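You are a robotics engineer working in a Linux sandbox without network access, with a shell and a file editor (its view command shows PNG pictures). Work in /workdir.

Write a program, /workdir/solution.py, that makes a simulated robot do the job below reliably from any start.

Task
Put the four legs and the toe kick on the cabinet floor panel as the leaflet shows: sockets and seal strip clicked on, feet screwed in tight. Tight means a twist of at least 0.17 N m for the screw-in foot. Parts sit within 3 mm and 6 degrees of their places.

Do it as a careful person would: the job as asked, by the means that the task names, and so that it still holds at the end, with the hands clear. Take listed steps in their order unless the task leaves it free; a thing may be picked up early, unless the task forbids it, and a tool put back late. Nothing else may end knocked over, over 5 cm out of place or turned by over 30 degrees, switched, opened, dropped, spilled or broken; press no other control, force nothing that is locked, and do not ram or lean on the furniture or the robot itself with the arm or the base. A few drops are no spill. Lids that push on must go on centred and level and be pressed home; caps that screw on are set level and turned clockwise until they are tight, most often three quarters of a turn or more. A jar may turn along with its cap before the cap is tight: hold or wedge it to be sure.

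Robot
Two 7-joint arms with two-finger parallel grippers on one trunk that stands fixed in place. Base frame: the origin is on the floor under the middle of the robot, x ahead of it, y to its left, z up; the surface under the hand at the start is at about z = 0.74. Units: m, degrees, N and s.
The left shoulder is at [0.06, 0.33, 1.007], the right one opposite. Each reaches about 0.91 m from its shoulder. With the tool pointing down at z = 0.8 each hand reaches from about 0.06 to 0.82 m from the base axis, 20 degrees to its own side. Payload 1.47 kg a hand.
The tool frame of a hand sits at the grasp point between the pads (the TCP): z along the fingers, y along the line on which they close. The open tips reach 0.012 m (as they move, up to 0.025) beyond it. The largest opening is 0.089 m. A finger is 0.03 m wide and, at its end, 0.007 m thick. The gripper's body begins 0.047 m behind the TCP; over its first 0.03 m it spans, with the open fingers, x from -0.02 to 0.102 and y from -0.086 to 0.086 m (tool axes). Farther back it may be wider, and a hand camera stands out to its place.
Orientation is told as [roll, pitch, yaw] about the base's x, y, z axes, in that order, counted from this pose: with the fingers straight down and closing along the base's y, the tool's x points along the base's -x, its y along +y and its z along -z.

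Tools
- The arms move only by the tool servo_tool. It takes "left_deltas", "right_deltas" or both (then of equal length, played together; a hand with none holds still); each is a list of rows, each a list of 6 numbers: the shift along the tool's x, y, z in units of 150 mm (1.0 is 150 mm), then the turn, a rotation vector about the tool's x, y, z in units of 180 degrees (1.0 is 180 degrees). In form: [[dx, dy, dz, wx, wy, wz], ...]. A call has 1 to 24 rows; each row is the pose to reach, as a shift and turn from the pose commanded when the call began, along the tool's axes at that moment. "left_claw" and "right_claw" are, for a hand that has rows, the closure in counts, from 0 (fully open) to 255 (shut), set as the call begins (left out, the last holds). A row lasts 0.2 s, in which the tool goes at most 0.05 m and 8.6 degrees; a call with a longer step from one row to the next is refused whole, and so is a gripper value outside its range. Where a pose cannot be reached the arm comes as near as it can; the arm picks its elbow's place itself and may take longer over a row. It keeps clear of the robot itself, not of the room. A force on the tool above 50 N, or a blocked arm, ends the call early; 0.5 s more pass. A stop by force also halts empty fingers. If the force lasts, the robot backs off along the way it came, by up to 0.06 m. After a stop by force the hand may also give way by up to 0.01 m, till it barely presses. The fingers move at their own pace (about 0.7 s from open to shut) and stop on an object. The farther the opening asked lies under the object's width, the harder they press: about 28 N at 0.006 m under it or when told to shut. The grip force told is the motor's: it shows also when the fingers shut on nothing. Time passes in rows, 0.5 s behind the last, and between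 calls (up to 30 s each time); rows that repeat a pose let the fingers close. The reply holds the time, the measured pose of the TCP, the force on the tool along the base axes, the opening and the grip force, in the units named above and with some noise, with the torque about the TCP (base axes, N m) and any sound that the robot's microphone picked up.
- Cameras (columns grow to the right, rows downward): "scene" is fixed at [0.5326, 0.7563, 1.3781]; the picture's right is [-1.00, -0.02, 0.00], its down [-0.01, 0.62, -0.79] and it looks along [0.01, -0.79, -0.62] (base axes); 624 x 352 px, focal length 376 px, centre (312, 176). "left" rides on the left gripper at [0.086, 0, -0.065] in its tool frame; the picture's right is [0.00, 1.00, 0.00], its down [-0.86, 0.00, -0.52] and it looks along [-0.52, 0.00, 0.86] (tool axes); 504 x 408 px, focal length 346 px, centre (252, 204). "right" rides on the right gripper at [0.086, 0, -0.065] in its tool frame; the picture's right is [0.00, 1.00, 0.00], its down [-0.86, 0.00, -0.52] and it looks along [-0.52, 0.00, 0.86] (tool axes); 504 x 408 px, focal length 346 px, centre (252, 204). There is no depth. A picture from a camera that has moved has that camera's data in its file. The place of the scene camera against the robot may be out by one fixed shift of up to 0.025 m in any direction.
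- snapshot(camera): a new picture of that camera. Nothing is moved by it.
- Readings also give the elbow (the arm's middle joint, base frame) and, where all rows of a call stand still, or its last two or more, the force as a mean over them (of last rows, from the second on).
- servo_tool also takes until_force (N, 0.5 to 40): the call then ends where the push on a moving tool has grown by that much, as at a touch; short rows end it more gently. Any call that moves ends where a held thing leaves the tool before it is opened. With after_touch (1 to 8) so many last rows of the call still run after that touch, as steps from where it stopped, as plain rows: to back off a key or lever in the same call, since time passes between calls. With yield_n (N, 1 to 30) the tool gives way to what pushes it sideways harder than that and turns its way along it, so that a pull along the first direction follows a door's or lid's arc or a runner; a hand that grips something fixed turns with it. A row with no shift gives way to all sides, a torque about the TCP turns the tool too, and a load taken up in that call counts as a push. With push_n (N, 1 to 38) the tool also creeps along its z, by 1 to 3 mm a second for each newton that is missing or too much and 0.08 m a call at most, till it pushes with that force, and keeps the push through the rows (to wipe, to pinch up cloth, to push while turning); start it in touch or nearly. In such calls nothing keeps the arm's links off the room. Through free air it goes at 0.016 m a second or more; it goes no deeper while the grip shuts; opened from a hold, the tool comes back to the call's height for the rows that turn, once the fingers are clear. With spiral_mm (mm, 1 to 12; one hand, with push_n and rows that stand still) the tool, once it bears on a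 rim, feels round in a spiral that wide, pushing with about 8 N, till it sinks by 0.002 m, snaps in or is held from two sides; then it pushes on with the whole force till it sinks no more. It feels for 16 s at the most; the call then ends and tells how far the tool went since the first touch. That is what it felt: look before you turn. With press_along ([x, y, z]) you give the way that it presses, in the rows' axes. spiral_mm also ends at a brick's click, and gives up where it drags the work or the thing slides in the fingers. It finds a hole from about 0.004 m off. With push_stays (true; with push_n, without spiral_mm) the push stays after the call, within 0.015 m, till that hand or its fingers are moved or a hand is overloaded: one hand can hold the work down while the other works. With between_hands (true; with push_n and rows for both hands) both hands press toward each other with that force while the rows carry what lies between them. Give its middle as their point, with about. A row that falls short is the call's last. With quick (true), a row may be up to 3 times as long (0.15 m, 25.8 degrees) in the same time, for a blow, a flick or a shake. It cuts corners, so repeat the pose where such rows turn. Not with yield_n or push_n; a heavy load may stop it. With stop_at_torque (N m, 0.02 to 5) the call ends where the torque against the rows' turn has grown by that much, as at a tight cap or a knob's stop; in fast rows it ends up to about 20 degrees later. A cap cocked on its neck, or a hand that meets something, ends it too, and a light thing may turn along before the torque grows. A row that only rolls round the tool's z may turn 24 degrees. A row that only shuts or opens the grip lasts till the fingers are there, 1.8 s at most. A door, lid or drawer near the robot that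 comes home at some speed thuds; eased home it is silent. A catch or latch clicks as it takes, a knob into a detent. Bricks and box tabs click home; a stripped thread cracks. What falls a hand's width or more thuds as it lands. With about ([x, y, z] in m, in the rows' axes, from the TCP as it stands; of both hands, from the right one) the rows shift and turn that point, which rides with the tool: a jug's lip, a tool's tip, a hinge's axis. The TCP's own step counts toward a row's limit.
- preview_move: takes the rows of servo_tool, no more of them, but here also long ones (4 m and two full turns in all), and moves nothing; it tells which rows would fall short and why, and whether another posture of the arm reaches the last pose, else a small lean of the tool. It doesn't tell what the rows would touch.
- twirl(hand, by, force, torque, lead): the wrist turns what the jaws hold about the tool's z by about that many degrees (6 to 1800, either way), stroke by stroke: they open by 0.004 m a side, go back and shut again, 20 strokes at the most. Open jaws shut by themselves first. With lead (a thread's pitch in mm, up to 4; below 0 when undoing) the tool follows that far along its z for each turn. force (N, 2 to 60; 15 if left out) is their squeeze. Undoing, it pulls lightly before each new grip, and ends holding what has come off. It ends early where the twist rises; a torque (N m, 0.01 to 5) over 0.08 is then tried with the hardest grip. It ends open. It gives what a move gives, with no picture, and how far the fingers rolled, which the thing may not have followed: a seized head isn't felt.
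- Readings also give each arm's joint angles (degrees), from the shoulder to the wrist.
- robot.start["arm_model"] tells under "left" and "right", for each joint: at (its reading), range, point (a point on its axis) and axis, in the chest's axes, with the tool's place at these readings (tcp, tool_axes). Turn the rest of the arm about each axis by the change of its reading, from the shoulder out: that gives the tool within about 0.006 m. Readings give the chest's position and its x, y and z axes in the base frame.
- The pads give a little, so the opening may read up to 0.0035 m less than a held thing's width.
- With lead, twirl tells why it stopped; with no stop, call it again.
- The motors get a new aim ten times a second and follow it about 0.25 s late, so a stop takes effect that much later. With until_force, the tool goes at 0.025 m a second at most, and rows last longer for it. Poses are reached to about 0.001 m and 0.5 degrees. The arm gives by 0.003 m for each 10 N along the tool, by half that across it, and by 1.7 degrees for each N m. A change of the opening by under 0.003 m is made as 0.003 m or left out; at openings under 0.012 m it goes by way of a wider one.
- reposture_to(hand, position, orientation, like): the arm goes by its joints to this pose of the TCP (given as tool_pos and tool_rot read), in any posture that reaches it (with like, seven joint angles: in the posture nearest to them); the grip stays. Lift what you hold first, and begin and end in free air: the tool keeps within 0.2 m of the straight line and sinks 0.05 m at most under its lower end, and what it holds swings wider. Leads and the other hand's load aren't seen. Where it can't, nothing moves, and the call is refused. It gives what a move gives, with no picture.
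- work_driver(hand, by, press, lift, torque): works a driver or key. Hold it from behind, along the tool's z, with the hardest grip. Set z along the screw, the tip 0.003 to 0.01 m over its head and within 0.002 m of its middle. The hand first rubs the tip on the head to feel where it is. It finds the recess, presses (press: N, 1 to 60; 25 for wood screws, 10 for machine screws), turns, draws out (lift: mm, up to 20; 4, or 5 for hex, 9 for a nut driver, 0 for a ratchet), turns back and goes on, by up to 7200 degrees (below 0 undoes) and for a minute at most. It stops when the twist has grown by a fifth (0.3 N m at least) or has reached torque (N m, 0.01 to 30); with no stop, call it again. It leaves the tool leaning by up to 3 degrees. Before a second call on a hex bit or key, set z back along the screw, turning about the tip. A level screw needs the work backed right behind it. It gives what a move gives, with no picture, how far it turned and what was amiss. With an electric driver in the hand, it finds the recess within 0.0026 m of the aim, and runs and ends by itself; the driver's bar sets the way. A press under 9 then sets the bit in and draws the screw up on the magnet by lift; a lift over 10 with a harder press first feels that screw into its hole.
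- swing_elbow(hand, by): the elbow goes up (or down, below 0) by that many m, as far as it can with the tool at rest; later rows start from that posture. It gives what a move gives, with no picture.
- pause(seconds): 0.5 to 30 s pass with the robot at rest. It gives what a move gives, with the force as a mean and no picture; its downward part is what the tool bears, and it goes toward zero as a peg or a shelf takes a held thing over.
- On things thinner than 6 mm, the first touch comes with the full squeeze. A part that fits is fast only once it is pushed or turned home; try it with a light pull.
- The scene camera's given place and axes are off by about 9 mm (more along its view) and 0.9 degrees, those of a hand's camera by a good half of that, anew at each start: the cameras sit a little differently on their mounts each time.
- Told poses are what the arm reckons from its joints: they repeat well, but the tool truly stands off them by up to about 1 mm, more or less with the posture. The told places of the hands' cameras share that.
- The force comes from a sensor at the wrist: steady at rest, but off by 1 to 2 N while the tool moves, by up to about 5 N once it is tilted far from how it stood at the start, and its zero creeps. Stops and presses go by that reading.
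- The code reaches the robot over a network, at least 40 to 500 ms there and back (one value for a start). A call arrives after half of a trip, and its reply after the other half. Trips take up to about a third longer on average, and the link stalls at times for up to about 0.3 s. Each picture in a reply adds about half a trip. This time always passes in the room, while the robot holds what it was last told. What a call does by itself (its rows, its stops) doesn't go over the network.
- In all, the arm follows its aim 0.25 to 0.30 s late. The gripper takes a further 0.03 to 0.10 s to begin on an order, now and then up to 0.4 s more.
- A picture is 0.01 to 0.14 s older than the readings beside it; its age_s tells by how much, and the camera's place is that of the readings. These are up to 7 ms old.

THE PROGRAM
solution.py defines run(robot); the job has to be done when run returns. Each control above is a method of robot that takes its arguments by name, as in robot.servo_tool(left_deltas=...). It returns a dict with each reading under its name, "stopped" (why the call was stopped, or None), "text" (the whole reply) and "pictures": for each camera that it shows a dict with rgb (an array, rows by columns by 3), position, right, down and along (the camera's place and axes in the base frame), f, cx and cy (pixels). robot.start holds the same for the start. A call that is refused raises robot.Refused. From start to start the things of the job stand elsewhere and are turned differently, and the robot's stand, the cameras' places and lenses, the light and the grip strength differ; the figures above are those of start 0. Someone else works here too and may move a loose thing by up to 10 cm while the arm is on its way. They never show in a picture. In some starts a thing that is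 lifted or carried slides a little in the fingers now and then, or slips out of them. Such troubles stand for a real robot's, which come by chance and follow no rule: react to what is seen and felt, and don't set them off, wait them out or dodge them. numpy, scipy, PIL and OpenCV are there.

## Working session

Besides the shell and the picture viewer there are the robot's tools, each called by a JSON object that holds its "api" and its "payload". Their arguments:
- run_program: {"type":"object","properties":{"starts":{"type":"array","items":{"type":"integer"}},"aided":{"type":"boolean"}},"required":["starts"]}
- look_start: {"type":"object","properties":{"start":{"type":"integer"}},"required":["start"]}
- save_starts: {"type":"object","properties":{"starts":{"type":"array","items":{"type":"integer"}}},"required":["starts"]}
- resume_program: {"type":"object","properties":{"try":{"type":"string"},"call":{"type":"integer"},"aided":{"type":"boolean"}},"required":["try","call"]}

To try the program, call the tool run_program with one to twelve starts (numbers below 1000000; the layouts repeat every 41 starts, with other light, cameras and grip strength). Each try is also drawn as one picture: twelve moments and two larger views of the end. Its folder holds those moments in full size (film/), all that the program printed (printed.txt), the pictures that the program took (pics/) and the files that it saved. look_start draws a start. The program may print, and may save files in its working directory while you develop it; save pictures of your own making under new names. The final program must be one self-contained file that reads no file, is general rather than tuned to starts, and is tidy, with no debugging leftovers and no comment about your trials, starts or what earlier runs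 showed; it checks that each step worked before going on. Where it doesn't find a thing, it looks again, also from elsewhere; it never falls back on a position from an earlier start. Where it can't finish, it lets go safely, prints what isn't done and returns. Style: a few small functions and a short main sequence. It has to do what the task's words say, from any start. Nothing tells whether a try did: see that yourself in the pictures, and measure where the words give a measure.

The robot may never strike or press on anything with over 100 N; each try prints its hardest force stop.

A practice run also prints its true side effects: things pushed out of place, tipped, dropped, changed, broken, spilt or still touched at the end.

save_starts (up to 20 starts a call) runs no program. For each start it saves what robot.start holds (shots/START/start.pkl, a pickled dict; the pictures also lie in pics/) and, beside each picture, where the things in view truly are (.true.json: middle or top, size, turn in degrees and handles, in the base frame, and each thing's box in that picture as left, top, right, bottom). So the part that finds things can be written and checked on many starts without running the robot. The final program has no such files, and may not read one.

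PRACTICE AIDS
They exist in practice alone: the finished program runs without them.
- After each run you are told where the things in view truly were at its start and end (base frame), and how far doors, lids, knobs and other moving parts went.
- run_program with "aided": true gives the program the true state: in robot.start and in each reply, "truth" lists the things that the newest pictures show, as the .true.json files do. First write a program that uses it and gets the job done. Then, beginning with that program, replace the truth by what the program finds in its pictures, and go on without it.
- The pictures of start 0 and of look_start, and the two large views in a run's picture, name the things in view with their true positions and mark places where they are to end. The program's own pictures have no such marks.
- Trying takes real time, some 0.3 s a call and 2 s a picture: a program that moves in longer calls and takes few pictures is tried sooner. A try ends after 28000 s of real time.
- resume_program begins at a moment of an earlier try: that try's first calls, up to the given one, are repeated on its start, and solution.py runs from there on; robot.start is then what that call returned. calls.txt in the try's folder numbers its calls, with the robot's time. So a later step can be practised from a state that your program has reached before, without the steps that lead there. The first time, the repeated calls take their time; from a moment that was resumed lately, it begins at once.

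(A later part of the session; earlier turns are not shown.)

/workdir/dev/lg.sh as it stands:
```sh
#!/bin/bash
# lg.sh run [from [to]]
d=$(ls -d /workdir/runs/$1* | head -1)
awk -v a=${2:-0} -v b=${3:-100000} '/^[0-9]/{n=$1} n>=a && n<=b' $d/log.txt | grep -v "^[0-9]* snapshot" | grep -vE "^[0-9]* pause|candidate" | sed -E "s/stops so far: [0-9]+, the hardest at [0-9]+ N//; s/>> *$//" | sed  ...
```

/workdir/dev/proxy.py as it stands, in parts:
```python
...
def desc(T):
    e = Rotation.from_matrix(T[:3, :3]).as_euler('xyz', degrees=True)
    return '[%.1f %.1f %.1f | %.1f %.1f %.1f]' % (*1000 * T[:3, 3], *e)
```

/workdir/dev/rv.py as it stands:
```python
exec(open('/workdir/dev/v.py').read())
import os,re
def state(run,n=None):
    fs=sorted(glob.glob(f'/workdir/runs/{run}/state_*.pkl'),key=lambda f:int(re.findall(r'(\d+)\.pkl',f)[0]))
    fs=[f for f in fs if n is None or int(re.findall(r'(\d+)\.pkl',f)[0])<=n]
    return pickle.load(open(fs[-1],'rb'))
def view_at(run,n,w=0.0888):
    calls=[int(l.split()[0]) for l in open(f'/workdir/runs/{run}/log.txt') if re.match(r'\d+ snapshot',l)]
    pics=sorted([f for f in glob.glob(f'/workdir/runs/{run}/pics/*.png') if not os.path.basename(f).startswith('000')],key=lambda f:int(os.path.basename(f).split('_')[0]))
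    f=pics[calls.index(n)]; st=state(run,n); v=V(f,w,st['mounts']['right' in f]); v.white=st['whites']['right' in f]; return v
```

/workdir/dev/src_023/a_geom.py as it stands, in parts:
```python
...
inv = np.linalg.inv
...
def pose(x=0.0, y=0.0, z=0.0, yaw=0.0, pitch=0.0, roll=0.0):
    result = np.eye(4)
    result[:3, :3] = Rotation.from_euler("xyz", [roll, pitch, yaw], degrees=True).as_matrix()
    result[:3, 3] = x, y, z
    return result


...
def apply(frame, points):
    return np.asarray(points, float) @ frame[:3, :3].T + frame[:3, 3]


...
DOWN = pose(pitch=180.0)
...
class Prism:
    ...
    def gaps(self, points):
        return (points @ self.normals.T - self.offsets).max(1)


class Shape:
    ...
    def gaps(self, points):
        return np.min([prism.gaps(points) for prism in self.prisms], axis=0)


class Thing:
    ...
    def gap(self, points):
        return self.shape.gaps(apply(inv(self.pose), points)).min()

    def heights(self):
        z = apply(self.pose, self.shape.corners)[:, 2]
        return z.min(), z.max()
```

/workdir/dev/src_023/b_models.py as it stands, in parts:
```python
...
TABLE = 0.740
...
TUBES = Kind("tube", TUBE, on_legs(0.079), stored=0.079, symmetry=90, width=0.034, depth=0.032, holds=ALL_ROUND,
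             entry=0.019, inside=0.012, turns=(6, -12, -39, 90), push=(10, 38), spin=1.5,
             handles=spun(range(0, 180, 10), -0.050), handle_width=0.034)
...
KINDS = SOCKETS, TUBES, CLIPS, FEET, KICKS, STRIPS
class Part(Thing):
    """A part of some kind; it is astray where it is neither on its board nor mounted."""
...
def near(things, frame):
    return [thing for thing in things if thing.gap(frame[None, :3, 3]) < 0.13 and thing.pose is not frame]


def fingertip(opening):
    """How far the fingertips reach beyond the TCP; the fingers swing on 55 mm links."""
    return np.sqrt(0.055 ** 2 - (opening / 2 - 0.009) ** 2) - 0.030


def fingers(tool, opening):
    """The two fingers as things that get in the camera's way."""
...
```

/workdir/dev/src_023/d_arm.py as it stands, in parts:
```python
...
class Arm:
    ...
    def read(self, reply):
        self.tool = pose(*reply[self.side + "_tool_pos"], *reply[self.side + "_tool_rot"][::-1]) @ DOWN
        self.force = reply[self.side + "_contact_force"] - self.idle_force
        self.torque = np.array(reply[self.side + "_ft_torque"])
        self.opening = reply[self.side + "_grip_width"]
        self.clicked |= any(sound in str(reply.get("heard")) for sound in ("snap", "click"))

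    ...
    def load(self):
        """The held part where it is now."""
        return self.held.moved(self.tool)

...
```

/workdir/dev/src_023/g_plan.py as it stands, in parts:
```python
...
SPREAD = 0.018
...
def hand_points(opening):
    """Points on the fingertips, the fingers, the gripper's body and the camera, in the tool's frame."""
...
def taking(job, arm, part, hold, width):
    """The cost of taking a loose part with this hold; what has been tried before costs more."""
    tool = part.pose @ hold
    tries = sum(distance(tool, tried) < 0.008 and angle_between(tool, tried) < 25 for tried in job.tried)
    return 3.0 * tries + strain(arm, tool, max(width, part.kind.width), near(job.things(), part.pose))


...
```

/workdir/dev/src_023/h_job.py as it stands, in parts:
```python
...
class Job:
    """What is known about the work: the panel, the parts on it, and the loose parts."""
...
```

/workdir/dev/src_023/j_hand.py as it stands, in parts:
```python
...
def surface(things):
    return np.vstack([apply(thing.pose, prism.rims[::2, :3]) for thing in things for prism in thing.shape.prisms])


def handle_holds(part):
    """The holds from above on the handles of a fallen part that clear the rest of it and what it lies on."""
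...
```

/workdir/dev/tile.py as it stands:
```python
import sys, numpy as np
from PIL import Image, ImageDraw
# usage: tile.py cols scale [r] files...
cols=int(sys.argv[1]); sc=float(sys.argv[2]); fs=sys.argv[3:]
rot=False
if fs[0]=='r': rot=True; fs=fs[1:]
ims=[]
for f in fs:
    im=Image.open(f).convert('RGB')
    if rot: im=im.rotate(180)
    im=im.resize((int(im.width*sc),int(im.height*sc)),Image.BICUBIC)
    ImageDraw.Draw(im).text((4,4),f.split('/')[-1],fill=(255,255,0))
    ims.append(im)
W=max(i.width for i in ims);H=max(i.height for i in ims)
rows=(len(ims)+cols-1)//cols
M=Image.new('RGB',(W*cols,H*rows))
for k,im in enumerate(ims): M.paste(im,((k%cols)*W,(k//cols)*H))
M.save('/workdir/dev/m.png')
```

```bash
cd /workdir; W=190 dev/lg.sh 023_start16 839 845 | head -12; ls runs/023_start21/fit_050*; python3 dev/tile.py 3 1.0 runs/023_start21/fit_050*loose.jpg $(python3 - <<'EOF'
import re,glob,os
def pic(run,n):
    calls=[int(l.split()[0]) for l in open(f'/workdir/runs/{run}/log.txt') if re.match(r'\d+ snapshot',l)]
    pics=sorted([f for f in glob.glob(f'/workdir/runs/{run}/pics/*.png') if not os.path.basename(f).startswith('000')],key=lambda f:int(os.path.basename(f).split('_')[0]))
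    k=max(i for i,c in enumerate(calls) if c<=n)
    return pics[k]
print(pic('023_start21',506),pic('023_start12',783-23))
EOF
)
cat > dev/pic.py <<'EOF'
import re,glob,os,sys
def pic(run,n):
    calls=[int(l.split()[0]) for l in open(f'/workdir/runs/{run}/log.txt') if re.match(r'\d+ snapshot',l)]
    pics=sorted([f for f in glob.glob(f'/workdir/runs/{run}/pics/*.png') if not os.path.basename(f).startswith('000')],key=lambda f:int(os.path.basename(f).split('_')[0]))
    k=max(i for i,c in enumerate(calls) if c<=n)
    return pics[k]
if __name__=='__main__':
    print(*[pic(sys.argv[1],int(n)) for n in sys.argv[2:]])
EOF
```

```text
839 R=20 t=1888.0 | [0.454,0.0573,0.9733] [-0.1,0.1,-30.2] [1.0,-0.4,-0.7] [0.07,0.14,0.0] 0.0496
# held foot in tool [-3.1 -1.3 1.5 | 0.5 -0.1 31.2] moved [3.5 1.3 -2.5 | -0.4 0.0 -1.3] 0.68
# panel [559.8 110.4 757.8 | 0.1 -0.1 -0.4] 0.75
# mate [0.1 0.2 -0.0 | 0.0 0.0 -0.0] 0.77
842 R=4 t=1892.1 | [0.4535,0.0589,0.9092] [0.5,-0.2,-59.3] [1.0,-0.3,-1.1] [0.07,0.13,0.01] 0.0496
843 until_force=8,R=4 t=1893.8 | [0.4534,0.0592,0.8911] [0.4,-0.2,-59.2] [1.1,0.1,-1.0] [-0.01,0.14,0.0] 0.0496
844 R=1 t=1895.0 | [0.4532,0.0594,0.888] [0.4,-0.2,-59.2] [1.1,-0.1,-0.4] [0.02,0.16,0.0] 0.0496
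845 R=1 t=1896.2 | [0.4533,0.0591,0.8857] [0.4,-0.2,-59.2] [1.2,-0.3,-1.0] [0.06,0.16,0.0] 0.0496
runs/023_start21/fit_0506_036_loose.jpg
```

View /workdir/dev/m.png

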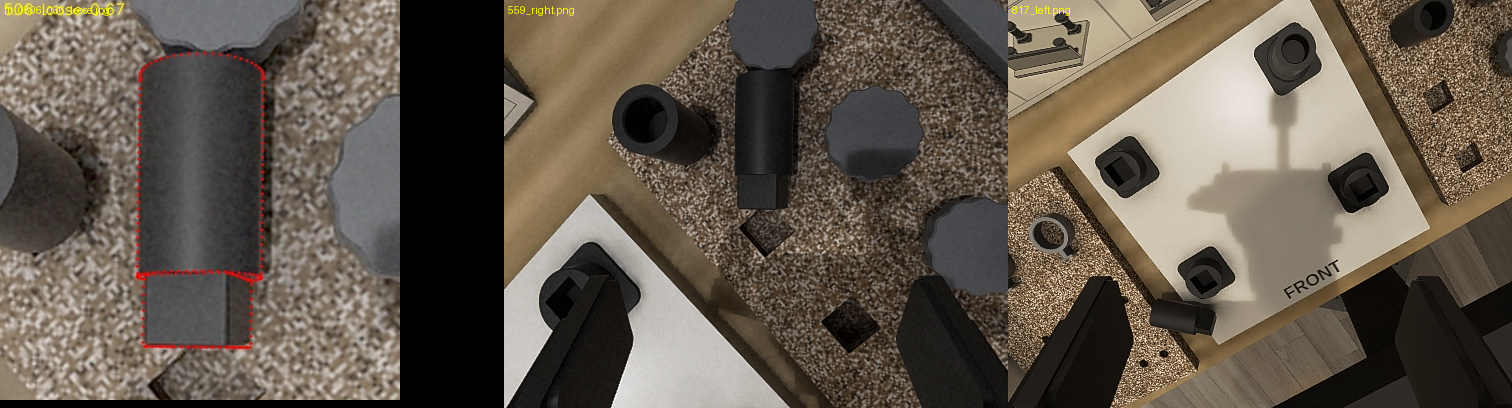

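```bash
cd /workdir; cat > dev/t30.py <<'EOF'
exec(open('/workdir/dev/rv.py').read())
def tool_at(run,n,side):
    for l in open(f'/workdir/runs/{run}/log.txt'):
        if l.startswith(f'{n} '):
            f=l.split(' | ')[1].split(); p=eval(f[0]); r=eval(f[1]); return pose(*p,*r[::-1])@DOWN, float(f[4])
st=state('023_start21',500)
things=[Part(KINDS[k],f) for k,f,a in st['loose']]+[Part(KINDS[k],st['panel']@f) for k,f in st['mounted']]
for n in (508,546,584):
    T,w=tool_at('023_start21',n,'right')
    print(n,desc(T@DOWN),w)
    for t in near(things,T):
        P=apply(T,hand_points(w)); g=t.shape.gaps(apply(inv(t.pose),P))
        S=surface([t]); gf=[f.gap(S) for f in fingers(T,w)]
        loc=apply(inv(T),S); k=np.argmin(np.min([f.shape.gaps(apply(inv(f.pose),S)) for f in fingers(T,w)],0))
        print('  ',t.kind.name,desc(t.pose),'pts %.4f'%g.min(),hand_points(w)[g.argmin()],'fing',np.round(gf,4),loc[k],'tip',fingertip(w))
EOF
python3 dev/t30.py; W=190 dev/lg.sh 023_start16 846 870 | grep -E "#|>>" | head -20
```

```text
508 [0.6861 -0.2435 0.8051 | -9.1 29.3 129.90] 0.0528
   tube [0.7439 -0.2266 0.8188 | 0.0 0.0 -2.84] pts 0.0022 [ 0.01   -0.0344  0.0222] fing [0.0059 0.0548] [ 0.0177 -0.0431  0.001 ] tip 0.022175089841800943
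   tube [0.6659 -0.2227 0.8193 | 0.0 0.0 -2.84] pts 0.0141 [-0.02    0.0246 -0.047 ] fing [0.0071 0.0112] [-0.0186 -0.0188 -0.0241] tip 0.022175089841800943
   foot [0.7402 -0.3060 0.7903 | -0.0 0.0 11.58] pts 0.0197 [ 0.01   -0.0264  0.0222] fing [0.0358 0.0358] [0.0374 0.0075 0.0535] tip 0.022175089841800943
   foot [0.6611 -0.3016 0.7899 | -0.0 0.0 11.63] pts 0.0032 [0.01   0.0344 0.0222] fing [0.0628 0.0028] [0.0119 0.0372 0.0205] tip 0.022175089841800943
   foot [0.5055 -0.2939 0.7903 | -0.0 -0.0 11.40] pts 0.0436 [ 0.      0.0564 -0.025 ] fing [0.1676 0.0803] [-0.0765  0.1417 -0.0469] tip 0.022175089841800943
   foot [0.5832 -0.2977 0.7900 | -0.0 -0.0 9.90] pts 0.0225 [-0.016   0.0394 -0.0028] fing [0.1153 0.028 ] [-0.0302  0.0894 -0.0119] tip 0.022175089841800943
   socket [0.7217 -0.1055 0.7801 | 0.0 0.0 -89.56] pts 0.0608 [-0.016  -0.0564 -0.025 ] fing [0.0593 0.1048] [-0.0656 -0.1136  0.0099] tip 0.022175089841800943
   tube [0.5667 -0.1067 0.8351 | 0.0 0.0 -179.56] pts 0.0931 [-0.02  -0.01  -0.047] fing [0.1129 0.1129] [-0.1289 -0.012  -0.1062] tip 0.022175089841800943
546 [0.6871 -0.2445 0.8064 | 10.2 -31.6 -51.00] 0.0528
   tube [0.7439 -0.2266 0.8188 | 0.0 0.0 -2.84] pts 0.0014 [-0.01    0.0344  0.0222] fing [0.0538 0.0041] [-0.0154  0.043   0.0025] tip 0.022175089841800943
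   tube [0.6659 -0.2227 0.8193 | 0.0 0.0 -2.84] pts 0.0116 [ 0.04   0.    -0.047] fing [0.0112 0.0072] [ 0.0196  0.0187 -0.0243] tip 0.022175089841800943
   foot [0.7402 -0.3060 0.7903 | -0.0 0.0 11.58] pts 0.0184 [-0.01   -0.0264  0.0222] fing [0.0326 0.0339] [-0.0337 -0.012   0.0548] tip 0.022175089841800943
   foot [0.6611 -0.3016 0.7899 | -0.0 0.0 11.63] pts 0.0031 [-0.01   -0.0344  0.0222] fing [0.0032 0.0632] [-0.0094 -0.0376  0.0209] tip 0.022175089841800943
   foot [0.5055 -0.2939 0.7903 | -0.0 -0.0 11.40] pts 0.0438 [ 0.     -0.0564 -0.025 ] fing [0.0805 0.1678] [ 0.0754 -0.1419 -0.0513] tip 0.022175089841800943
   foot [0.5832 -0.2977 0.7900 | -0.0 -0.0 9.90] pts 0.0228 [ 0.016  -0.0394 -0.0028] fing [0.0282 0.1155] [ 0.0309 -0.0896 -0.0138] tip 0.022175089841800943
   socket [0.7217 -0.1055 0.7801 | 0.0 0.0 -89.56] pts 0.0614 [ 0.016   0.0564 -0.025 ] fing [0.1038 0.0614] [0.0732 0.1008 0.0038] tip 0.022175089841800943
   tube [0.5667 -0.1067 0.8351 | 0.0 0.0 -179.56] pts 0.0455 [ 0.102  0.    -0.047] fing [0.1103 0.1103] [ 0.1263  0.0121 -0.111 ] tip 0.022175089841800943
584 [0.6869 -0.2425 0.8051 | -9.9 29.4 129.30] 0.0528
   tube [0.7439 -0.2266 0.8188 | 0.0 0.0 -2.84] pts 0.0010 [ 0.01   -0.0344  0.0222] fing [0.0057 0.0529] [ 0.0204 -0.0394  0.0025] tip 0.022175089841800943
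   tube [0.6659 -0.2227 0.8193 | 0.0 0.0 -2.84] pts 0.0132 [-0.02    0.0246 -0.047 ] fing [0.0083 0.0101] [-0.0185 -0.0176 -0.024 ] tip 0.022175089841800943
   foot [0.7402 -0.3060 0.7903 | -0.0 0.0 11.58] pts 0.0198 [ 0.01   -0.0264  0.0222] fing [0.0359 0.0359] [0.0375 0.0089 0.0535] tip 0.022175089841800943
   foot [0.6611 -0.3016 0.7899 | -0.0 0.0 11.63] pts 0.0047 [0.01   0.0344 0.0222] fing [0.0642 0.004 ] [0.0033 0.0432 0.0141] tip 0.022175089841800943
   foot [0.5055 -0.2939 0.7903 | -0.0 -0.0 11.40] pts 0.0446 [ 0.      0.0564 -0.025 ] fing [0.1691 0.0818] [-0.0749  0.1432 -0.0485] tip 0.022175089841800943
   foot [0.5832 -0.2977 0.7900 | -0.0 -0.0 9.90] pts 0.0238 [-0.016   0.0394 -0.0028] fing [0.1167 0.0294] [-0.0291  0.0908 -0.0128] tip 0.022175089841800943
   socket [0.7217 -0.1055 0.7801 | 0.0 0.0 -89.56] pts 0.0599 [-0.016  -0.0564 -0.025 ] fing [0.0602 0.1025] [-0.0711 -0.0996  0.0058] tip 0.022175089841800943
   tube [0.5667 -0.1067 0.8351 | 0.0 0.0 -179.56] pts 0.0922 [-0.02  -0.01  -0.047] fing [0.1124 0.1124] [-0.1284 -0.0105 -0.1066] tip 0.022175089841800943
846 until_force=3.0,R=7 t=1899.0 | [0.4542,0.059,0.8768] [0.5,-0.2,-59.1] [1.0,-0.4,-0.8] [0.06,0.09,0.01] 0.0496 >> row 7: TOUCH; cmd=line
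# off [0.2 0.5 0.7 | 0.0 -0.0 0.0]
# off [0.1 0.7 0.6 | -0.1 -0.1 -0.1] F 3
# panel [560.2 110.6 758.0 | 0.0 -0.1 -0.4] 0.77
# mate [0.1 0.1 0.0 | -0.0 -0.0 0.0] 0.7
# check foot [0.4 0.8 0.1 | -0.0 0.0 0.2] 0.74
# ----- screw R 0 120
# panel [560.2 110.5 757.9 | 0.0 0.0 -0.5] 0.76
```

```bash
cd /workdir; sed -n 1,40p dev/t22.py; cat > dev/fake.py <<'EOF'
exec(open('/workdir/dev/rv.py').read())
class R:
    start=pickle.load(open(sorted(glob.glob('/workdir/shots/*/start.pkl'))[0],'rb'))
def job_at(run,n):
    st=state(run,n); job=Job(R); job.panel=st['panel']; job.middle=st['middle']; job.busy=job.arms[st['busy']]
    for a,m,w in zip(job.arms,st['mounts'],st['whites']): a.mount=m; a.white=w
    job.mounted=[Part(KINDS[k],f) for k,f in st['mounted']]; job.loose=[Part(KINDS[k],f,a) for k,f,a in st['loose']]
    return job
def P(x,y,z,r,p,yw): return pose(x/1e3,y/1e3,z/1e3,yw,p,r)
def tool_at(run,n):
    for l in open(f'/workdir/runs/{run}/log.txt'):
        if l.startswith(f'{n} '):
            f=l.split(' | ')[1].split(); p=eval(f[0]); r=eval(f[1]); return pose(*p,*r[::-1])@DOWN, float(f[4])
EOF
cat > dev/t31.py <<'EOF'
exec(open('/workdir/dev/fake.py').read())
job=job_at('023_start12',749)
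tubes=[p for p in job.loose if p.kind is TUBES]; print([desc(p.pose) for p in tubes])
part=Part(TUBES,P(449.0,230.4,770.1,100.6,-49.4,130.9),True); job.loose.append(part)
holds=list(handle_holds(part)); print(len(holds),part.heights())
for h in holds[:40:2]:
    T=part.pose@h; pts=apply(T,hand_points(0.034+SPREAD))
    print(desc(T@DOWN),[round(taking(job,a,part,h,0.034),1) for a in job.arms],'%.4f'%(pts[12:,2].min()-TABLE-0.02),[(t.kind.name,round(t.gap(pts),4)) for t in near(job.things(),part.pose)])
EOF
python3 dev/t31.py
```

```text
exec(open('/workdir/dev/rv.py').read())
LOG.note=staticmethod(lambda *a:None)
class R: start=pickle.load(open('/workdir/shots/5/start.pkl','rb'))
def mk(n):
    job=Job(R); st=state('021_start5',n); job.panel=st['panel']; job.mounted=[Part(KINDS[k],f) for k,f in st['mounted']]; job.loose=[Part(KINDS[k],f,a) for k,f,a in st['loose']]; return job
def lay(kind,xy,z,att):
    c=apply(att,kind.shape.corners); m=(c.min(0)+c.max(0))/2
    return Part(kind,pose(xy[0]-m[0],xy[1]-m[1],z-c[:,2].min())@att,True)
for kind,n,tilts in ((SOCKETS,140,(180,75)),(TUBES,262,(90,180)),(FEET,450,(67,144,180)),(STRIPS,704,(180,90))):
    for tilt in tilts:
        for yaw in (0,70,140,210,280):
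            job=mk(n); job.loose.remove([p for p in job.loose if p.kind is kind][0])
            p=lay(kind,(0.60,0.0) if kind is not STRIPS else (0.55,-0.27),0.758,pose(yaw=yaw,roll=tilt)); job.loose.append(p)
            t=time.time(); ways=handover_ways(job,p)
            if ways:
                w=ways[-1]; g=w.source; giver=job.other(w.arm)
                mc,M=meeting(w.arm,g,w.hold)
                print(kind.name,tilt,yaw,len(ways),w.arm.side,'cost %.1f (%.1f) room %.1f'%(w.cost,mc,1000*hands_gap(kind,g,w.hold)),'angle %.0f'%np.degrees(np.arccos(g[:3,2]@w.hold[:3,2])),'giver z',(M@g)[:3,2].round(1),'x',(M@g)[:3,0].round(1),'taker x',(M@w.hold)[:3,0].round(1),'%.1fs'%(time.time()-t),flush=True)
            else: print(kind.name,tilt,yaw,'none %.1fs'%(time.time()-t),flush=True)
['[0.6416 -0.1754 0.8190 | 0.0 0.0 -179.73]', '[0.4854 -0.1764 0.8196 | 0.0 0.0 -179.73]', '[0.5635 -0.1760 0.8197 | 0.0 0.0 -179.73]']
50 (np.float64(0.7532222833454333), np.float64(0.7950464122522463))
[0.4120 0.1964 0.7915 | 20.0 -0.0 -128.50] [inf, inf] 0.0207 [('socket', np.float64(0.0001)), ('clip', np.float64(0.0867)), ('clip', np.float64(0.0659))]
[0.4148 0.1996 0.7910 | 20.6 -14.1 -133.73] [inf, inf] 0.0162 [('socket', np.float64(0.0011)), ('clip', np.float64(0.0757)), ('clip', np.float64(0.0564))]
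[0.4177 0.2024 0.7894 | 22.8 -28.0 -139.65] [inf, inf] 0.0108 [('socket', np.float64(0.0018)), ('clip', np.float64(0.0753)), ('clip', np.float64(0.0469))]
[0.4148 0.1996 0.7910 | -20.6 14.1 46.27] [inf, inf] 0.0162 [('socket', np.float64(0.0011)), ('clip', np.float64(0.1189)), ('clip', np.float64(0.0814))]
[0.4177 0.2024 0.7894 | -22.8 28.0 40.35] [inf, inf] 0.0108 [('socket', np.float64(0.0018)), ('clip', np.float64(0.1082)), ('clip', np.float64(0.0719))]
[0.4142 0.1948 0.7922 | 10.0 -0.0 -129.79] [inf, inf] 0.0281 [('socket', np.float64(-0.0002)), ('clip', np.float64(0.0863)), ('clip', np.float64(0.0654))]
[0.4170 0.1980 0.7917 | 10.4 -14.8 -132.46] [inf, inf] 0.0234 [('socket', np.float64(0.0004)), ('clip', np.float64(0.0787)), ('clip', np.float64(0.0485))]
[0.4198 0.2008 0.7901 | 11.6 -29.5 -135.54] [inf, inf] 0.0165 [('socket', np.float64(0.0009)), ('clip', np.float64(0.0725)), ('clip', np.float64(0.0441))]
[0.4170 0.1980 0.7917 | -10.4 14.8 47.54] [inf, inf] 0.0234 [('socket', np.float64(0.0004)), ('clip', np.float64(0.1203)), ('clip', np.float64(0.0809))]
[0.4198 0.2008 0.7901 | -11.6 29.5 44.46] [inf, inf] 0.0177 [('socket', np.float64(0.0009)), ('clip', np.float64(0.111)), ('clip', np.float64(0.0712))]
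[0.4164 0.1930 0.7925 | 0.1 -0.0 -131.00] [inf, inf] 0.0351 [('socket', np.float64(0.0006)), ('clip', np.float64(0.0838)), ('clip', np.float64(0.0629))]
[0.4192 0.1962 0.7919 | 0.1 -15.0 -131.03] [inf, inf] 0.0303 [('socket', np.float64(0.0007)), ('clip', np.float64(0.0747)), ('clip', np.float64(0.0464))]
[0.4218 0.1992 0.7903 | 0.1 -30.0 -131.06] [inf, inf] 0.0200 [('socket', np.float64(0.0007)), ('clip', np.float64(0.0706)), ('clip', np.float64(0.0423))]
[0.4192 0.1962 0.7919 | -0.1 15.0 48.97] [inf, inf] 0.0303 [('socket', np.float64(0.0007)), ('clip', np.float64(0.1226)), ('clip', np.float64(0.0801))]
[0.4218 0.1992 0.7903 | -0.1 30.0 48.94] [inf, inf] 0.0246 [('socket', np.float64(0.0007)), ('clip', np.float64(0.1135)), ('clip', np.float64(0.0694))]
[0.4185 0.1911 0.7923 | -9.8 -0.0 -132.21] [inf, inf] 0.0283 [('socket', np.float64(0.0004)), ('clip', np.float64(0.0861)), ('clip', np.float64(0.0586))]
[0.4213 0.1943 0.7917 | -10.2 -14.8 -129.59] [inf, inf] 0.0235 [('socket', np.float64(-0.0003)), ('clip', np.float64(0.0767)), ('clip', np.float64(0.0458))]
[0.4237 0.1974 0.7901 | -11.3 -29.5 -126.59] [inf, inf] 0.0165 [('socket', np.float64(-0.0002)), ('clip', np.float64(0.0726)), ('clip', np.float64(0.0413))]
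[0.4213 0.1943 0.7917 | 10.2 14.8 50.41] [inf, inf] 0.0235 [('socket', np.float64(-0.0003)), ('clip', np.float64(0.1196)), ('clip', np.float64(0.0805))]
[0.4237 0.1974 0.7901 | 11.3 29.5 53.41] [inf, inf] 0.0179 [('socket', np.float64(-0.0002)), ('clip', np.float64(0.1101)), ('clip', np.float64(0.0739))]
```

```bash
cd /workdir; n() { awk '/^[0-9]/{n=$1} /^#/{print n, $0}' runs/$1/log.txt | awk -v a=$2 -v b=$3 '$1>=a && $1<=b' | grep -vE "candidate|# off|follow|STATE|stray [a-z ]+ 0\." | cut -c1-${4:-150}; }; declare -f n > dev/n.sh; echo "-- 12"; n 023_start12 220 640; echo "-- 10"; n 023_start10 376 440; echo "-- 16"; n 023_start16 364 470
```

```text
-- 12
220 # stray socket 1.82 [577.3 -25.8 758.4 | 179.2 1.0 -90.4] 179
220 # ===== handover socket left cost 3.3 [577.3 -25.8 758.4 | 179.2 1.0 -90.4] [0.0 7.0 -35.7 | 0.0 30.8 -90.0] [-0.0 0.0 6.4 | 180.0 0.0 180.0]
223 # loose socket [-1.6 -0.3 0.4 | -1.6 1.2 -0.3] 0.97
244 # held-wide 0.57 0.57 [0.2 0.0 -0.2 | 0.0 0.1 0.2]
244 # held-wide 0.57 0.58 [-0.1 -0.1 0.2 | 0.1 0.7 -0.1]
244 # held socket in tool [-0.9 0.3 6.0 | -0.1 -0.2 2.4] moved [1.4 0.2 0.1 | 0.1 -0.0 -2.5] 0.57
244 # panel [506.4 43.3 760.0 | -0.0 -0.0 -91.0] 0.88
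319 # held socket in tool [-1.5 -0.3 6.2 | -0.0 -0.2 -89.0] moved [-0.6 -0.6 -0.2 | 0.2 -0.1 1.4] 0.8
319 # panel [505.9 43.9 760.0 | 0.0 -0.0 -91.2] 1.0
394 # held socket in tool [-1.3 -0.0 6.2 | 0.2 -0.5 -179.5] moved [0.2 -0.3 -0.0 | -0.1 -0.5 0.6] 0.71
394 # panel [506.2 43.7 759.7 | -0.0 -0.0 -91.2] 0.89
469 # held socket in tool [-1.8 -0.3 6.0 | 0.6 0.2 90.0] moved [0.3 0.5 0.2 | -0.1 -0.0 0.5] 0.81
469 # panel [506.0 44.1 759.7 | 0.0 0.0 -91.1] 0.99
541 # TROUBLE the socket does not go in
574 # ===== socket right cost 0.2 [507.4 43.5 790.9 | -0.0 0.0 -101.4] -> [105.0 -55.0 24.0 | 0.0 0.0 180.0] lean 0
577 # loose socket [-0.9 1.3 0.8 | -0.2 0.5 0.2] 0.79
586 # held socket in tool [-2.2 -0.3 5.9 | 0.2 -0.2 14.5] moved [2.7 0.4 1.2 | -0.0 0.0 0.4] 0.66
586 # panel [507.0 46.2 759.7 | 0.0 0.0 -90.9] 0.87
-- 10
379 # panel [561.5 -52.6 758.0 | 0.1 0.1 -91.4] 0.63
379 # mate [-0.3 0.2 -0.0 | 0.0 -0.0 0.0] 0.77
379 # check tube [-0.4 -0.3 -0.6 | 0.3 -0.4 0.7] 0.87
379 # ===== clip left cost 1.2 [648.5 191.8 776.5 | -0.0 -0.0 -93.2] -> [-105.0 -55.0 40.0 | 0.0 0.0 0.0] lean 0
384 # loose clip [0.5 -0.5 -0.0 | -0.0 -0.0 -0.6] 0.78
386 # TROUBLE the fingers met something on the way down to the clip
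418 # ===== clip left cost 1.2 [594.2 212.8 776.5 | 0.0 0.0 -89.0] -> [-105.0 -55.0 40.0 | 0.0 0.0 0.0] lean 0
423 # loose clip [0.1 -0.3 0.1 | -0.0 -0.0 -0.2] 0.75
431 # held-wide 0.58 0.58 [0.0 0.0 -0.0 | 0.0 0.0 -0.0]
431 # held-wide 0.58 0.37 [-0.7 0.4 2.7 | 5.0 5.1 0.2]
431 # held clip in tool [0.3 -0.3 9.5 | 0.3 -0.3 -44.9] moved [-0.3 -0.1 0.7 | -0.2 -0.2 -0.0] 0.58
431 # panel [560.5 -52.2 758.1 | 0.0 -0.0 -91.1] 0.84
431 # mate [-0.0 -0.1 0.0 | -0.0 -0.0 -0.0] 0.83
-- 16
364 # DROP clip [513.8 129.3 896.7 | -0.2 0.1 71.1]
366 # TROUBLE the clip was let go for practice
397 # ===== clip right cost 1.2 [508.0 125.9 775.3 | -0.0 -0.0 75.6] -> [-105.0 -55.0 40.0 | 0.0 0.0 0.0] lean 0
400 # loose clip [-0.6 2.0 -1.6 | 0.5 0.4 0.9] 0.75
408 # held-wide 0.59 0.55 [0.1 -0.2 0.2 | -0.1 0.0 0.0]
408 # held-wide 0.59 0.56 [-0.1 0.2 -0.2 | 0.3 0.1 -0.0]
408 # held clip in tool [0.3 0.7 10.3 | -1.4 0.3 105.2] moved [-0.6 -0.6 -0.6 | 1.3 0.4 -0.0] 0.59
408 # panel [559.8 110.3 757.5 | -0.0 0.0 -0.4] 0.89
408 # mate [-0.0 0.0 -0.0 | -0.0 -0.0 -0.0] 0.93
422 # panel [559.7 110.6 757.4 | 0.0 0.1 -0.3] 0.86
422 # mate [-0.2 0.1 -0.0 | -0.0 0.0 -0.0] 0.83
422 # check clip [0.1 -0.2 -0.2 | -0.0 0.0 -0.7] 0.72
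422 # ===== clip left cost 1.7 [672.8 426.3 776.2 | 0.0 -0.0 -91.5] -> [105.0 -55.0 40.0 | 0.0 0.0 0.0] lean 0
427 # loose clip [-0.4 0.0 0.4 | -0.0 0.0 -0.1] 0.73
431 # TROUBLE the fingers shut to 0.000 m on the clip
462 # ===== clip left cost 1.2 [608.5 387.5 776.6 | 0.0 0.0 -92.2] -> [105.0 -55.0 40.0 | 0.0 0.0 0.0] lean 0
467 # loose clip [-0.2 -0.1 0.3 | -0.0 0.0 -0.1] 0.76
```

```bash
cd /workdir; W=150 dev/lg.sh 023_start12 243 256; echo; W=150 dev/lg.sh 023_start12 317 329; echo;  W=150 dev/lg.sh 023_start12 586 600; python3 dev/tile.py 4 1.0 runs/023_start12/fit_0244* runs/023_start12/fit_0319*
```

```text
# held-wide 0.57 0.57 [0.2 0.0 -0.2 | 0.0 0.1 0.2]
# held-wide 0.57 0.58 [-0.1 -0.1 0.2 | 0.1 0.7 -0.1]
# held socket in tool [-0.9 0.3 6.0 | -0.1 -0.2 2.4] moved [1.4 0.2 0.1 | 0.1 -0.0 -2.5] 0.57
# panel [506.4 43.3 760.0 | -0.0 -0.0 -91.0] 0.88
245 L=2 t=444.8 | [0.4489,-0.0619,0.826] [0.0,0.1,91.4] [-0.2,-0.6,-0.4] [0.05,-0.01,0.01] 0.0429
246 until_force=8,L=4 t=446.2 | [0.4494,-0.0611,0.8079] [0.1,0.1,91.6] [0.2,-0.6,-0.7] [0.09,0.03,0.01] 0.0429
247 L=1 t=447.0 | [0.4494,-0.0611,0.8046] [0.1,0.1,91.6] [0.2,-0.6,-1.1] [0.1,0.03,0.0] 0.0429
248 L=1 t=447.8 | [0.4494,-0.0612,0.8021] [0.1,0.1,91.6] [0.1,-0.5,-0.9] [0.08,0.01,0.0] 0.0429
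249 until_force=3.0,L=6 t=449.3 | [0.4499,-0.0614,0.8006] [0.1,0.1,91.6] [0.2,-0.6,-0.4] [0.08,0.03,0.0] 0.0429 >> row 5: TOUCH; cmd=line
# off [0.1 0.0 10.5 | 0.2 -0.1 0.2]
250 L=4 t=450.8 | [0.4505,-0.0622,0.8004] [0.1,-0.1,91.6] [-1.6,0.9,6.5] [0.26,0.08,0.01] 0.0429
# off [-0.6 -0.6 10.3 | 0.2 -0.3 0.2]
251 L=2 t=451.8 | [0.4501,-0.062,0.8006] [-0.4,0.3,91.4] [0.5,-1.1,5.6] [0.13,0.0,-0.01] 0.0429
# off [-0.5 -0.2 10.5 | -0.4 0.1 -0.0]
252 L=2 t=452.8 | [0.4501,-0.062,0.8006] [-0.4,0.3,91.4] [0.0,-0.7,6.8] [0.15,0.01,0.0] 0.0429
253 stop_at_torque=0.2,L=6 t=454.6 | [0.4507,-0.0617,0.8006] [-0.2,0.4,93.4] [0.4,-0.4,7.0] [0.18,0.04,0.0] 0.0429
# off [-0.2 -0.8 10.5 | -0.2 0.2 2.0]
254 L=2 t=455.6 | [0.4506,-0.0618,0.8005] [-0.2,0.3,93.4] [0.4,-0.6,6.8] [0.17,0.03,0.0] 0.0429
255 stop_at_torque=0.2,L=12 t=458.5 | [0.4493,-0.0622,0.8003] [-0.5,0.2,89.5] [-0.5,-0.8,6.8] [0.2,0.01,0.04] 0.0429
# off [-0.7 0.5 10.2 | -0.4 0.0 -1.9]
256 L=3 t=459.7 | [0.4491,-0.0623,0.8064] [-0.3,0.1,89.5] [-0.1,-0.6,-1.0] [0.09,0.01,0.0] 0.0429

317 L=16 t=545.9 | [0.4499,-0.0606,0.8893] [-0.1,0.2,-178.4] [-0.1,-0.5,-1.0] [0.07,-0.01,0.0] 0.0429
# held socket in tool [-1.5 -0.3 6.2 | -0.0 -0.2 -89.0] moved [-0.6 -0.6 -0.2 | 0.2 -0.1 1.4] 0.8
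# panel [505.9 43.9 760.0 | 0.0 -0.0 -91.2] 1.0
320 L=2 t=548.2 | [0.451,-0.0609,0.8268] [-0.3,0.0,-180.0] [0.3,-0.5,-0.8] [0.08,0.07,0.0] 0.0429
321 until_force=8,L=4 t=549.6 | [0.4506,-0.0603,0.8088] [-0.4,0.0,-180.0] [0.0,-0.5,-0.8] [0.09,0.01,0.01] 0.0429
322 L=1 t=550.4 | [0.4506,-0.0606,0.8052] [-0.3,0.0,-180.0] [0.0,-0.3,-0.7] [0.04,0.01,0.0] 0.0429
323 L=1 t=551.2 | [0.4506,-0.0605,0.803] [-0.4,0.0,-180.0] [0.4,-0.2,-0.9] [0.03,0.08,0.02] 0.0429
324 until_force=3.0,L=6 t=552.5 | [0.4494,-0.0606,0.8007] [0.1,0.0,-180.0] [0.4,-0.5,-0.1] [0.05,0.08,0.01] 0.0429 >> row 4: TOUCH; cmd=line
# off [0.4 -0.9 10.5 | 0.0 -0.3 0.1]
325 L=4 t=553.9 | [0.4512,-0.0608,0.8005] [0.2,0.1,-180.0] [-0.4,-0.2,5.4] [0.1,0.18,0.0] 0.0423
# off [0.5 0.9 10.3 | 0.1 -0.4 0.1]
326 L=2 t=554.9 | [0.4513,-0.061,0.8005] [0.2,0.1,-180.0] [-0.3,0.8,7.0] [0.09,0.19,-0.01] 0.0423
# off [0.7 1.1 10.3 | 0.1 -0.4 0.1]
327 L=2 t=555.9 | [0.4513,-0.0609,0.8006] [0.4,0.2,-179.9] [0.5,0.0,8.0] [0.12,0.17,0.0] 0.0423
328 stop_at_torque=0.2,L=6 t=557.7 | [0.4513,-0.0608,0.8005] [-0.1,0.3,-178.3] [0.0,0.6,8.4] [0.09,0.22,-0.02] 0.0423
# off [0.6 1.1 10.3 | 0.3 -0.1 1.8]
329 L=2 t=558.7 | [0.4511,-0.0605,0.8006] [0.1,0.5,-178.3] [2.1,-1.3,5.9] [-0.01,0.12,0.01] 0.0423

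# held socket in tool [-2.2 -0.3 5.9 | 0.2 -0.2 14.5] moved [2.7 0.4 1.2 | -0.0 0.0 0.4] 0.66
# panel [507.0 46.2 759.7 | 0.0 0.0 -90.9] 0.87
587 R=2 t=937.6 | [0.4508,-0.0597,0.8257] [0.0,0.1,103.4] [0.3,0.9,0.4] [-0.12,0.04,0.01] 0.0441
588 until_force=8,R=4 t=939.0 | [0.4506,-0.0601,0.8071] [0.1,0.1,103.4] [0.6,0.9,0.5] [-0.11,0.07,0.01] 0.0441
589 R=1 t=939.9 | [0.4503,-0.0604,0.8044] [0.6,0.1,103.9] [0.2,1.1,0.3] [-0.15,0.03,0.01] 0.0441
590 R=1 t=940.6 | [0.4503,-0.0605,0.8022] [0.6,0.1,103.9] [0.7,1.2,0.3] [-0.16,0.09,0.01] 0.0441
591 until_force=3.0,R=6 t=942.3 | [0.4508,-0.0601,0.7986] [0.1,0.1,103.4] [0.4,1.1,0.9] [-0.15,0.05,0.0] 0.0441 >> row 5: TOUCH; cmd=line
# off [0.0 -0.2 9.1 | -0.2 -0.0 -0.3]
592 R=4 t=943.7 | [0.4511,-0.0598,0.7986] [0.0,0.1,103.3] [0.2,-0.2,7.1] [-0.2,0.19,0.03] 0.0441
# off [0.3 -0.5 9.1 | -0.3 -0.1 -0.4]
593 R=2 t=944.7 | [0.4512,-0.0598,0.7986] [0.0,-0.1,103.3] [0.5,1.1,8.6] [-0.18,0.19,0.01] 0.0441
# off [0.4 -0.6 9.1 | -0.2 -0.2 -0.4]
594 R=2 t=945.7 | [0.4512,-0.0598,0.7986] [0.0,-0.1,103.3] [0.5,0.9,8.9] [-0.15,0.22,0.01] 0.0441
595 stop_at_torque=0.2,R=6 t=947.5 | [0.4511,-0.0597,0.7987] [0.0,0.0,105.4] [-0.2,1.2,7.6] [-0.14,-0.01,0.01] 0.0441
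# off [0.4 -0.4 9.2 | -0.2 -0.2 1.7]
596 R=2 t=948.5 | [0.4511,-0.0596,0.7987] [0.0,0.0,105.4] [0.9,1.4,8.0] [-0.14,0.15,0.0] 0.0441
597 stop_at_torque=0.2,R=12 t=951.5 | [0.4511,-0.06,0.7988] [-0.3,-0.3,101.8] [2.0,1.2,8.6] [-0.15,0.16,0.01] 0.0441
# off [0.2 -0.6 9.3 | -0.4 -0.5 -1.9]
598 R=3 t=952.7 | [0.4507,-0.0597,0.8052] [-0.4,-0.5,101.9] [0.7,1.0,0.1] [-0.12,0.09,0.01] 0.0441
599 R=1 t=953.5 | [0.4508,-0.0577,0.8038] [0.1,0.2,103.4] [0.6,1.1,0.2] [-0.14,0.08,0.01] 0.0441
600 R=1 t=954.3 | [0.4506,-0.0581,0.8022] [0.1,0.2,103.3] [0.4,1.0,0.1] [-0.14,0.04,0.01] 0.0441
```

View /workdir/dev/m.png

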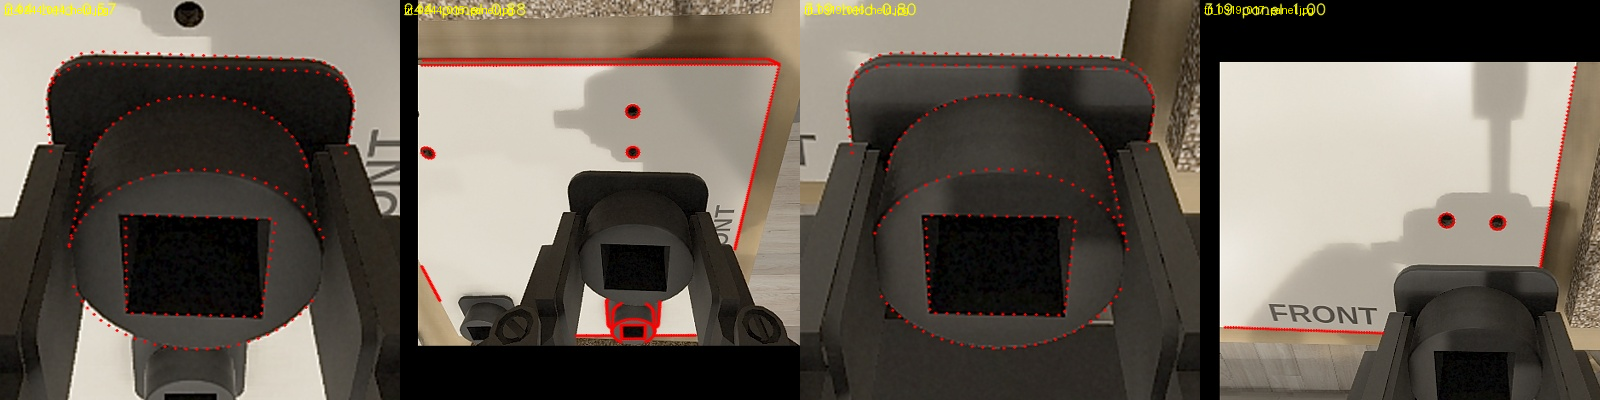

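```bash
cd /workdir; awk '/^[0-9]/{n=$1; l=$0} /^# off/{ if (l ~ /until_force=3.0/) {split(l,a," \\| "); split(a[2],b," "); printf "%s %s %s z=%s\n", n, b[1], b[2], $5} }' runs/023_start12/log.txt | awk '$1>=243 && $1<=700' | paste - - | cut -c1-160;  . dev/n.sh; n 023_start12 640 700; W=150 dev/lg.sh 023_start12 664 680 | head -24
```

```text
249 [0.4499,-0.0614,0.8006] [0.1,0.1,91.6] z=10.5	259 [0.4502,-0.0601,0.8003] [-0.5,0.5,91.1] z=10.2
269 [0.4489,-0.0603,0.8006] [0.3,0.0,91.3] z=10.5	279 [0.4485,-0.0629,0.8009] [-0.2,0.2,91.5] z=10.8
289 [0.4501,-0.0636,0.8008] [0.3,0.1,91.4] z=10.7	299 [0.4521,-0.0627,0.801] [0.0,0.2,91.4] z=10.9
309 [0.4519,-0.0603,0.8006] [0.0,0.3,91.3] z=10.5	324 [0.4494,-0.0606,0.8007] [0.1,0.0,-180.0] z=10.5
334 [0.4502,-0.0616,0.8006] [-0.2,0.2,179.9] z=10.4	344 [0.4513,-0.061,0.8006] [-0.3,0.2,179.8] z=10.4
354 [0.4518,-0.0602,0.8007] [-0.1,0.2,179.8] z=10.5	364 [0.4507,-0.0586,0.8004] [-0.3,0.1,-180.0] z=10.2
374 [0.4496,-0.0598,0.8006] [-0.1,0.1,179.9] z=10.4	384 [0.4491,-0.0609,0.8005] [0.0,0.0,179.9] z=10.3
399 [0.4493,-0.0615,0.7995] [-0.4,-0.5,89.3] z=9.5	409 [0.4491,-0.0649,0.8007] [-0.3,-0.4,89.0] z=10.7
419 [0.4517,-0.0635,0.8005] [-0.3,-0.5,89.4] z=10.5	429 [0.4518,-0.061,0.8006] [-0.4,-0.5,89.5] z=10.6
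439 [0.4495,-0.0585,0.8005] [0.0,-0.5,89.0] z=10.5	449 [0.4467,-0.0604,0.8004] [-0.2,-0.7,89.4] z=10.4
459 [0.447,-0.0627,0.8004] [-0.4,-0.4,89.1] z=10.4	474 [0.4515,-0.06,0.8004] [-0.4,-0.9,178.6] z=10.7
484 [0.4508,-0.0578,0.8002] [-0.2,-0.5,178.9] z=10.5	494 [0.449,-0.0595,0.8004] [-0.1,-0.5,178.7] z=10.7
504 [0.449,-0.0612,0.8002] [-0.3,-0.6,179.0] z=10.5	514 [0.4505,-0.0625,0.8001] [0.0,-0.5,178.7] z=10.4
524 [0.4531,-0.0615,0.8003] [-0.2,-0.5,178.7] z=10.6	534 [0.4531,-0.0596,0.8] [-0.2,-0.5,178.9] z=10.3
591 [0.4508,-0.0601,0.7986] [0.1,0.1,103.4] z=9.1	601 [0.4506,-0.0582,0.7985] [0.1,0.2,103.5] z=9.0
611 [0.4491,-0.0587,0.7985] [0.3,0.1,103.7] z=9.0	621 [0.449,-0.0605,0.7986] [0.3,-0.1,103.8] z=9.1
631 [0.4507,-0.0623,0.7986] [0.1,0.1,103.5] z=9.1	641 [0.4526,-0.0613,0.7983] [0.1,0.1,103.5] z=8.8
651 [0.4518,-0.0589,0.7984] [0.2,0.0,103.6] z=8.9	666 [0.4509,-0.0585,0.7977] [0.4,-0.1,-166.3] z=9.0
697 [0.6041,-0.0631,0.8] [-0.2,-0.2,118.9] z=9.2	
661 # held socket in tool [-0.8 -1.0 5.4 | -0.0 0.2 -75.7] moved [-1.0 1.1 0.5 | 0.2 0.0 0.3] 0.7
661 # panel [506.8 46.0 759.3 | 0.0 -0.0 -90.9] 0.98
679 # panel [506.8 45.7 759.3 | 0.0 0.0 -90.8] 1.0
679 # check socket [0.3 -0.5 -0.7 | 0.0 0.0 -0.0] 0.79
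679 # ===== socket left cost 0.4 [489.8 364.6 784.9 | 0.0 0.0 -94.3] -> [105.0 100.0 24.0 | 0.0 0.0 0.0] lean 0
684 # loose socket [-0.6 0.3 0.1 | 0.0 -0.0 -0.1] 0.81
692 # held socket in tool [-0.1 -0.0 6.7 | 0.1 -0.3 -150.0] moved [-0.1 -0.0 0.4 | 0.0 -0.2 0.0] 0.65
692 # panel [506.3 43.8 760.2 | 0.0 0.1 -91.1] 0.9
664 R=1 t=1043.7 | [0.4517,-0.0591,0.803] [-0.1,-0.1,-166.8] [0.2,0.8,0.2] [-0.1,0.01,0.01] 0.0441
665 R=1 t=1044.5 | [0.4516,-0.0588,0.8022] [0.4,-0.1,-166.3] [0.2,1.0,0.0] [-0.11,0.01,0.01] 0.0441
666 until_force=3.0,R=6 t=1046.2 | [0.4509,-0.0585,0.7977] [0.4,-0.1,-166.3] [0.3,0.8,0.5] [-0.1,0.06,0.01] 0.0441 >> row 5: TOUCH; cmd=line
# off [-0.4 -0.4 9.0 | 0.0 -0.2 0.3]
667 R=4 t=1047.5 | [0.4505,-0.0586,0.7958] [0.4,-0.3,-166.3] [-4.0,-0.6,6.6] [-0.14,0.17,-0.02] 0.0441
# off [-0.3 -0.8 7.1 | -0.2 -0.2 0.3]
668 R=4 t=1049.0 | [0.4501,-0.0589,0.7952] [0.1,0.3,-166.7] [-1.3,0.3,10.0] [-0.1,0.09,0.09] 0.0441
669 R=3 t=1050.4 | [0.45,-0.0594,0.793] [0.0,0.5,-166.4] [-0.1,0.4,11.4] [-0.14,0.05,0.03] 0.0441
670 R=3 t=1051.6 | [0.45,-0.0594,0.7926] [-0.1,0.6,-166.4] [-1.1,0.6,16.2] [-0.12,0.11,0.02] 0.0441
671 R=3 t=1052.8 | [0.4498,-0.0594,0.7921] [-0.1,0.7,-166.4] [-1.7,-0.2,21.0] [-0.18,0.14,0.03] 0.0441
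672 R=3 t=1054.0 | [0.4496,-0.0594,0.7914] [-0.2,0.9,-166.4] [-3.0,-0.5,26.5] [-0.15,0.19,0.02] 0.0441
673 R=4 t=1055.4 | [0.4498,-0.0596,0.7868] [-0.3,1.3,-166.5] [1.5,2.8,22.5] [-0.25,-0.07,-0.08] 0.0441 >> heard: snap
# off [0.6 -1.3 -1.9 | 1.2 0.9 0.1] F 22
674 R=4 t=1056.8 | [0.4498,-0.0596,0.7868] [-0.3,1.3,-166.5] [0.4,1.5,1.0] [-0.1,0.05,0.04] 0.0441
675 R_claw=77,R=1 t=1057.8 | [0.4497,-0.0597,0.7867] [-0.3,1.3,-166.5] [0.2,1.0,0.6] [-0.13,0.02,0.0] 0.0615
676 R=3 t=1059.0 | [0.4495,-0.0597,0.8126] [-0.3,1.4,-166.5] [0.2,0.9,0.3] [-0.1,0.03,0.0] 0.0615
677 R_claw=0,R=5 t=1060.6 | [0.4512,-0.0585,0.8886] [0.1,0.1,-166.5] [0.0,0.7,0.6] [-0.08,-0.02,0.0] 0.0885
# panel [506.8 45.7 759.3 | 0.0 0.0 -90.8] 1.0
# check socket [0.3 -0.5 -0.7 | 0.0 0.0 -0.0] 0.79
# STATE 679
# ===== socket L cost 0.4 [489.8 364.6 784.9 | 0.0 0.0 -94.3] -> [105.0 100.0 24.0 | 0.0 0.0 0.0] lean 0
680 R=14 t=1065.5 | [0.2987,-0.4785,1.037] [0.0,0.0,-180.0] [0.4,0.7,0.5] [-0.07,0.06,0.0] 0.0885
```

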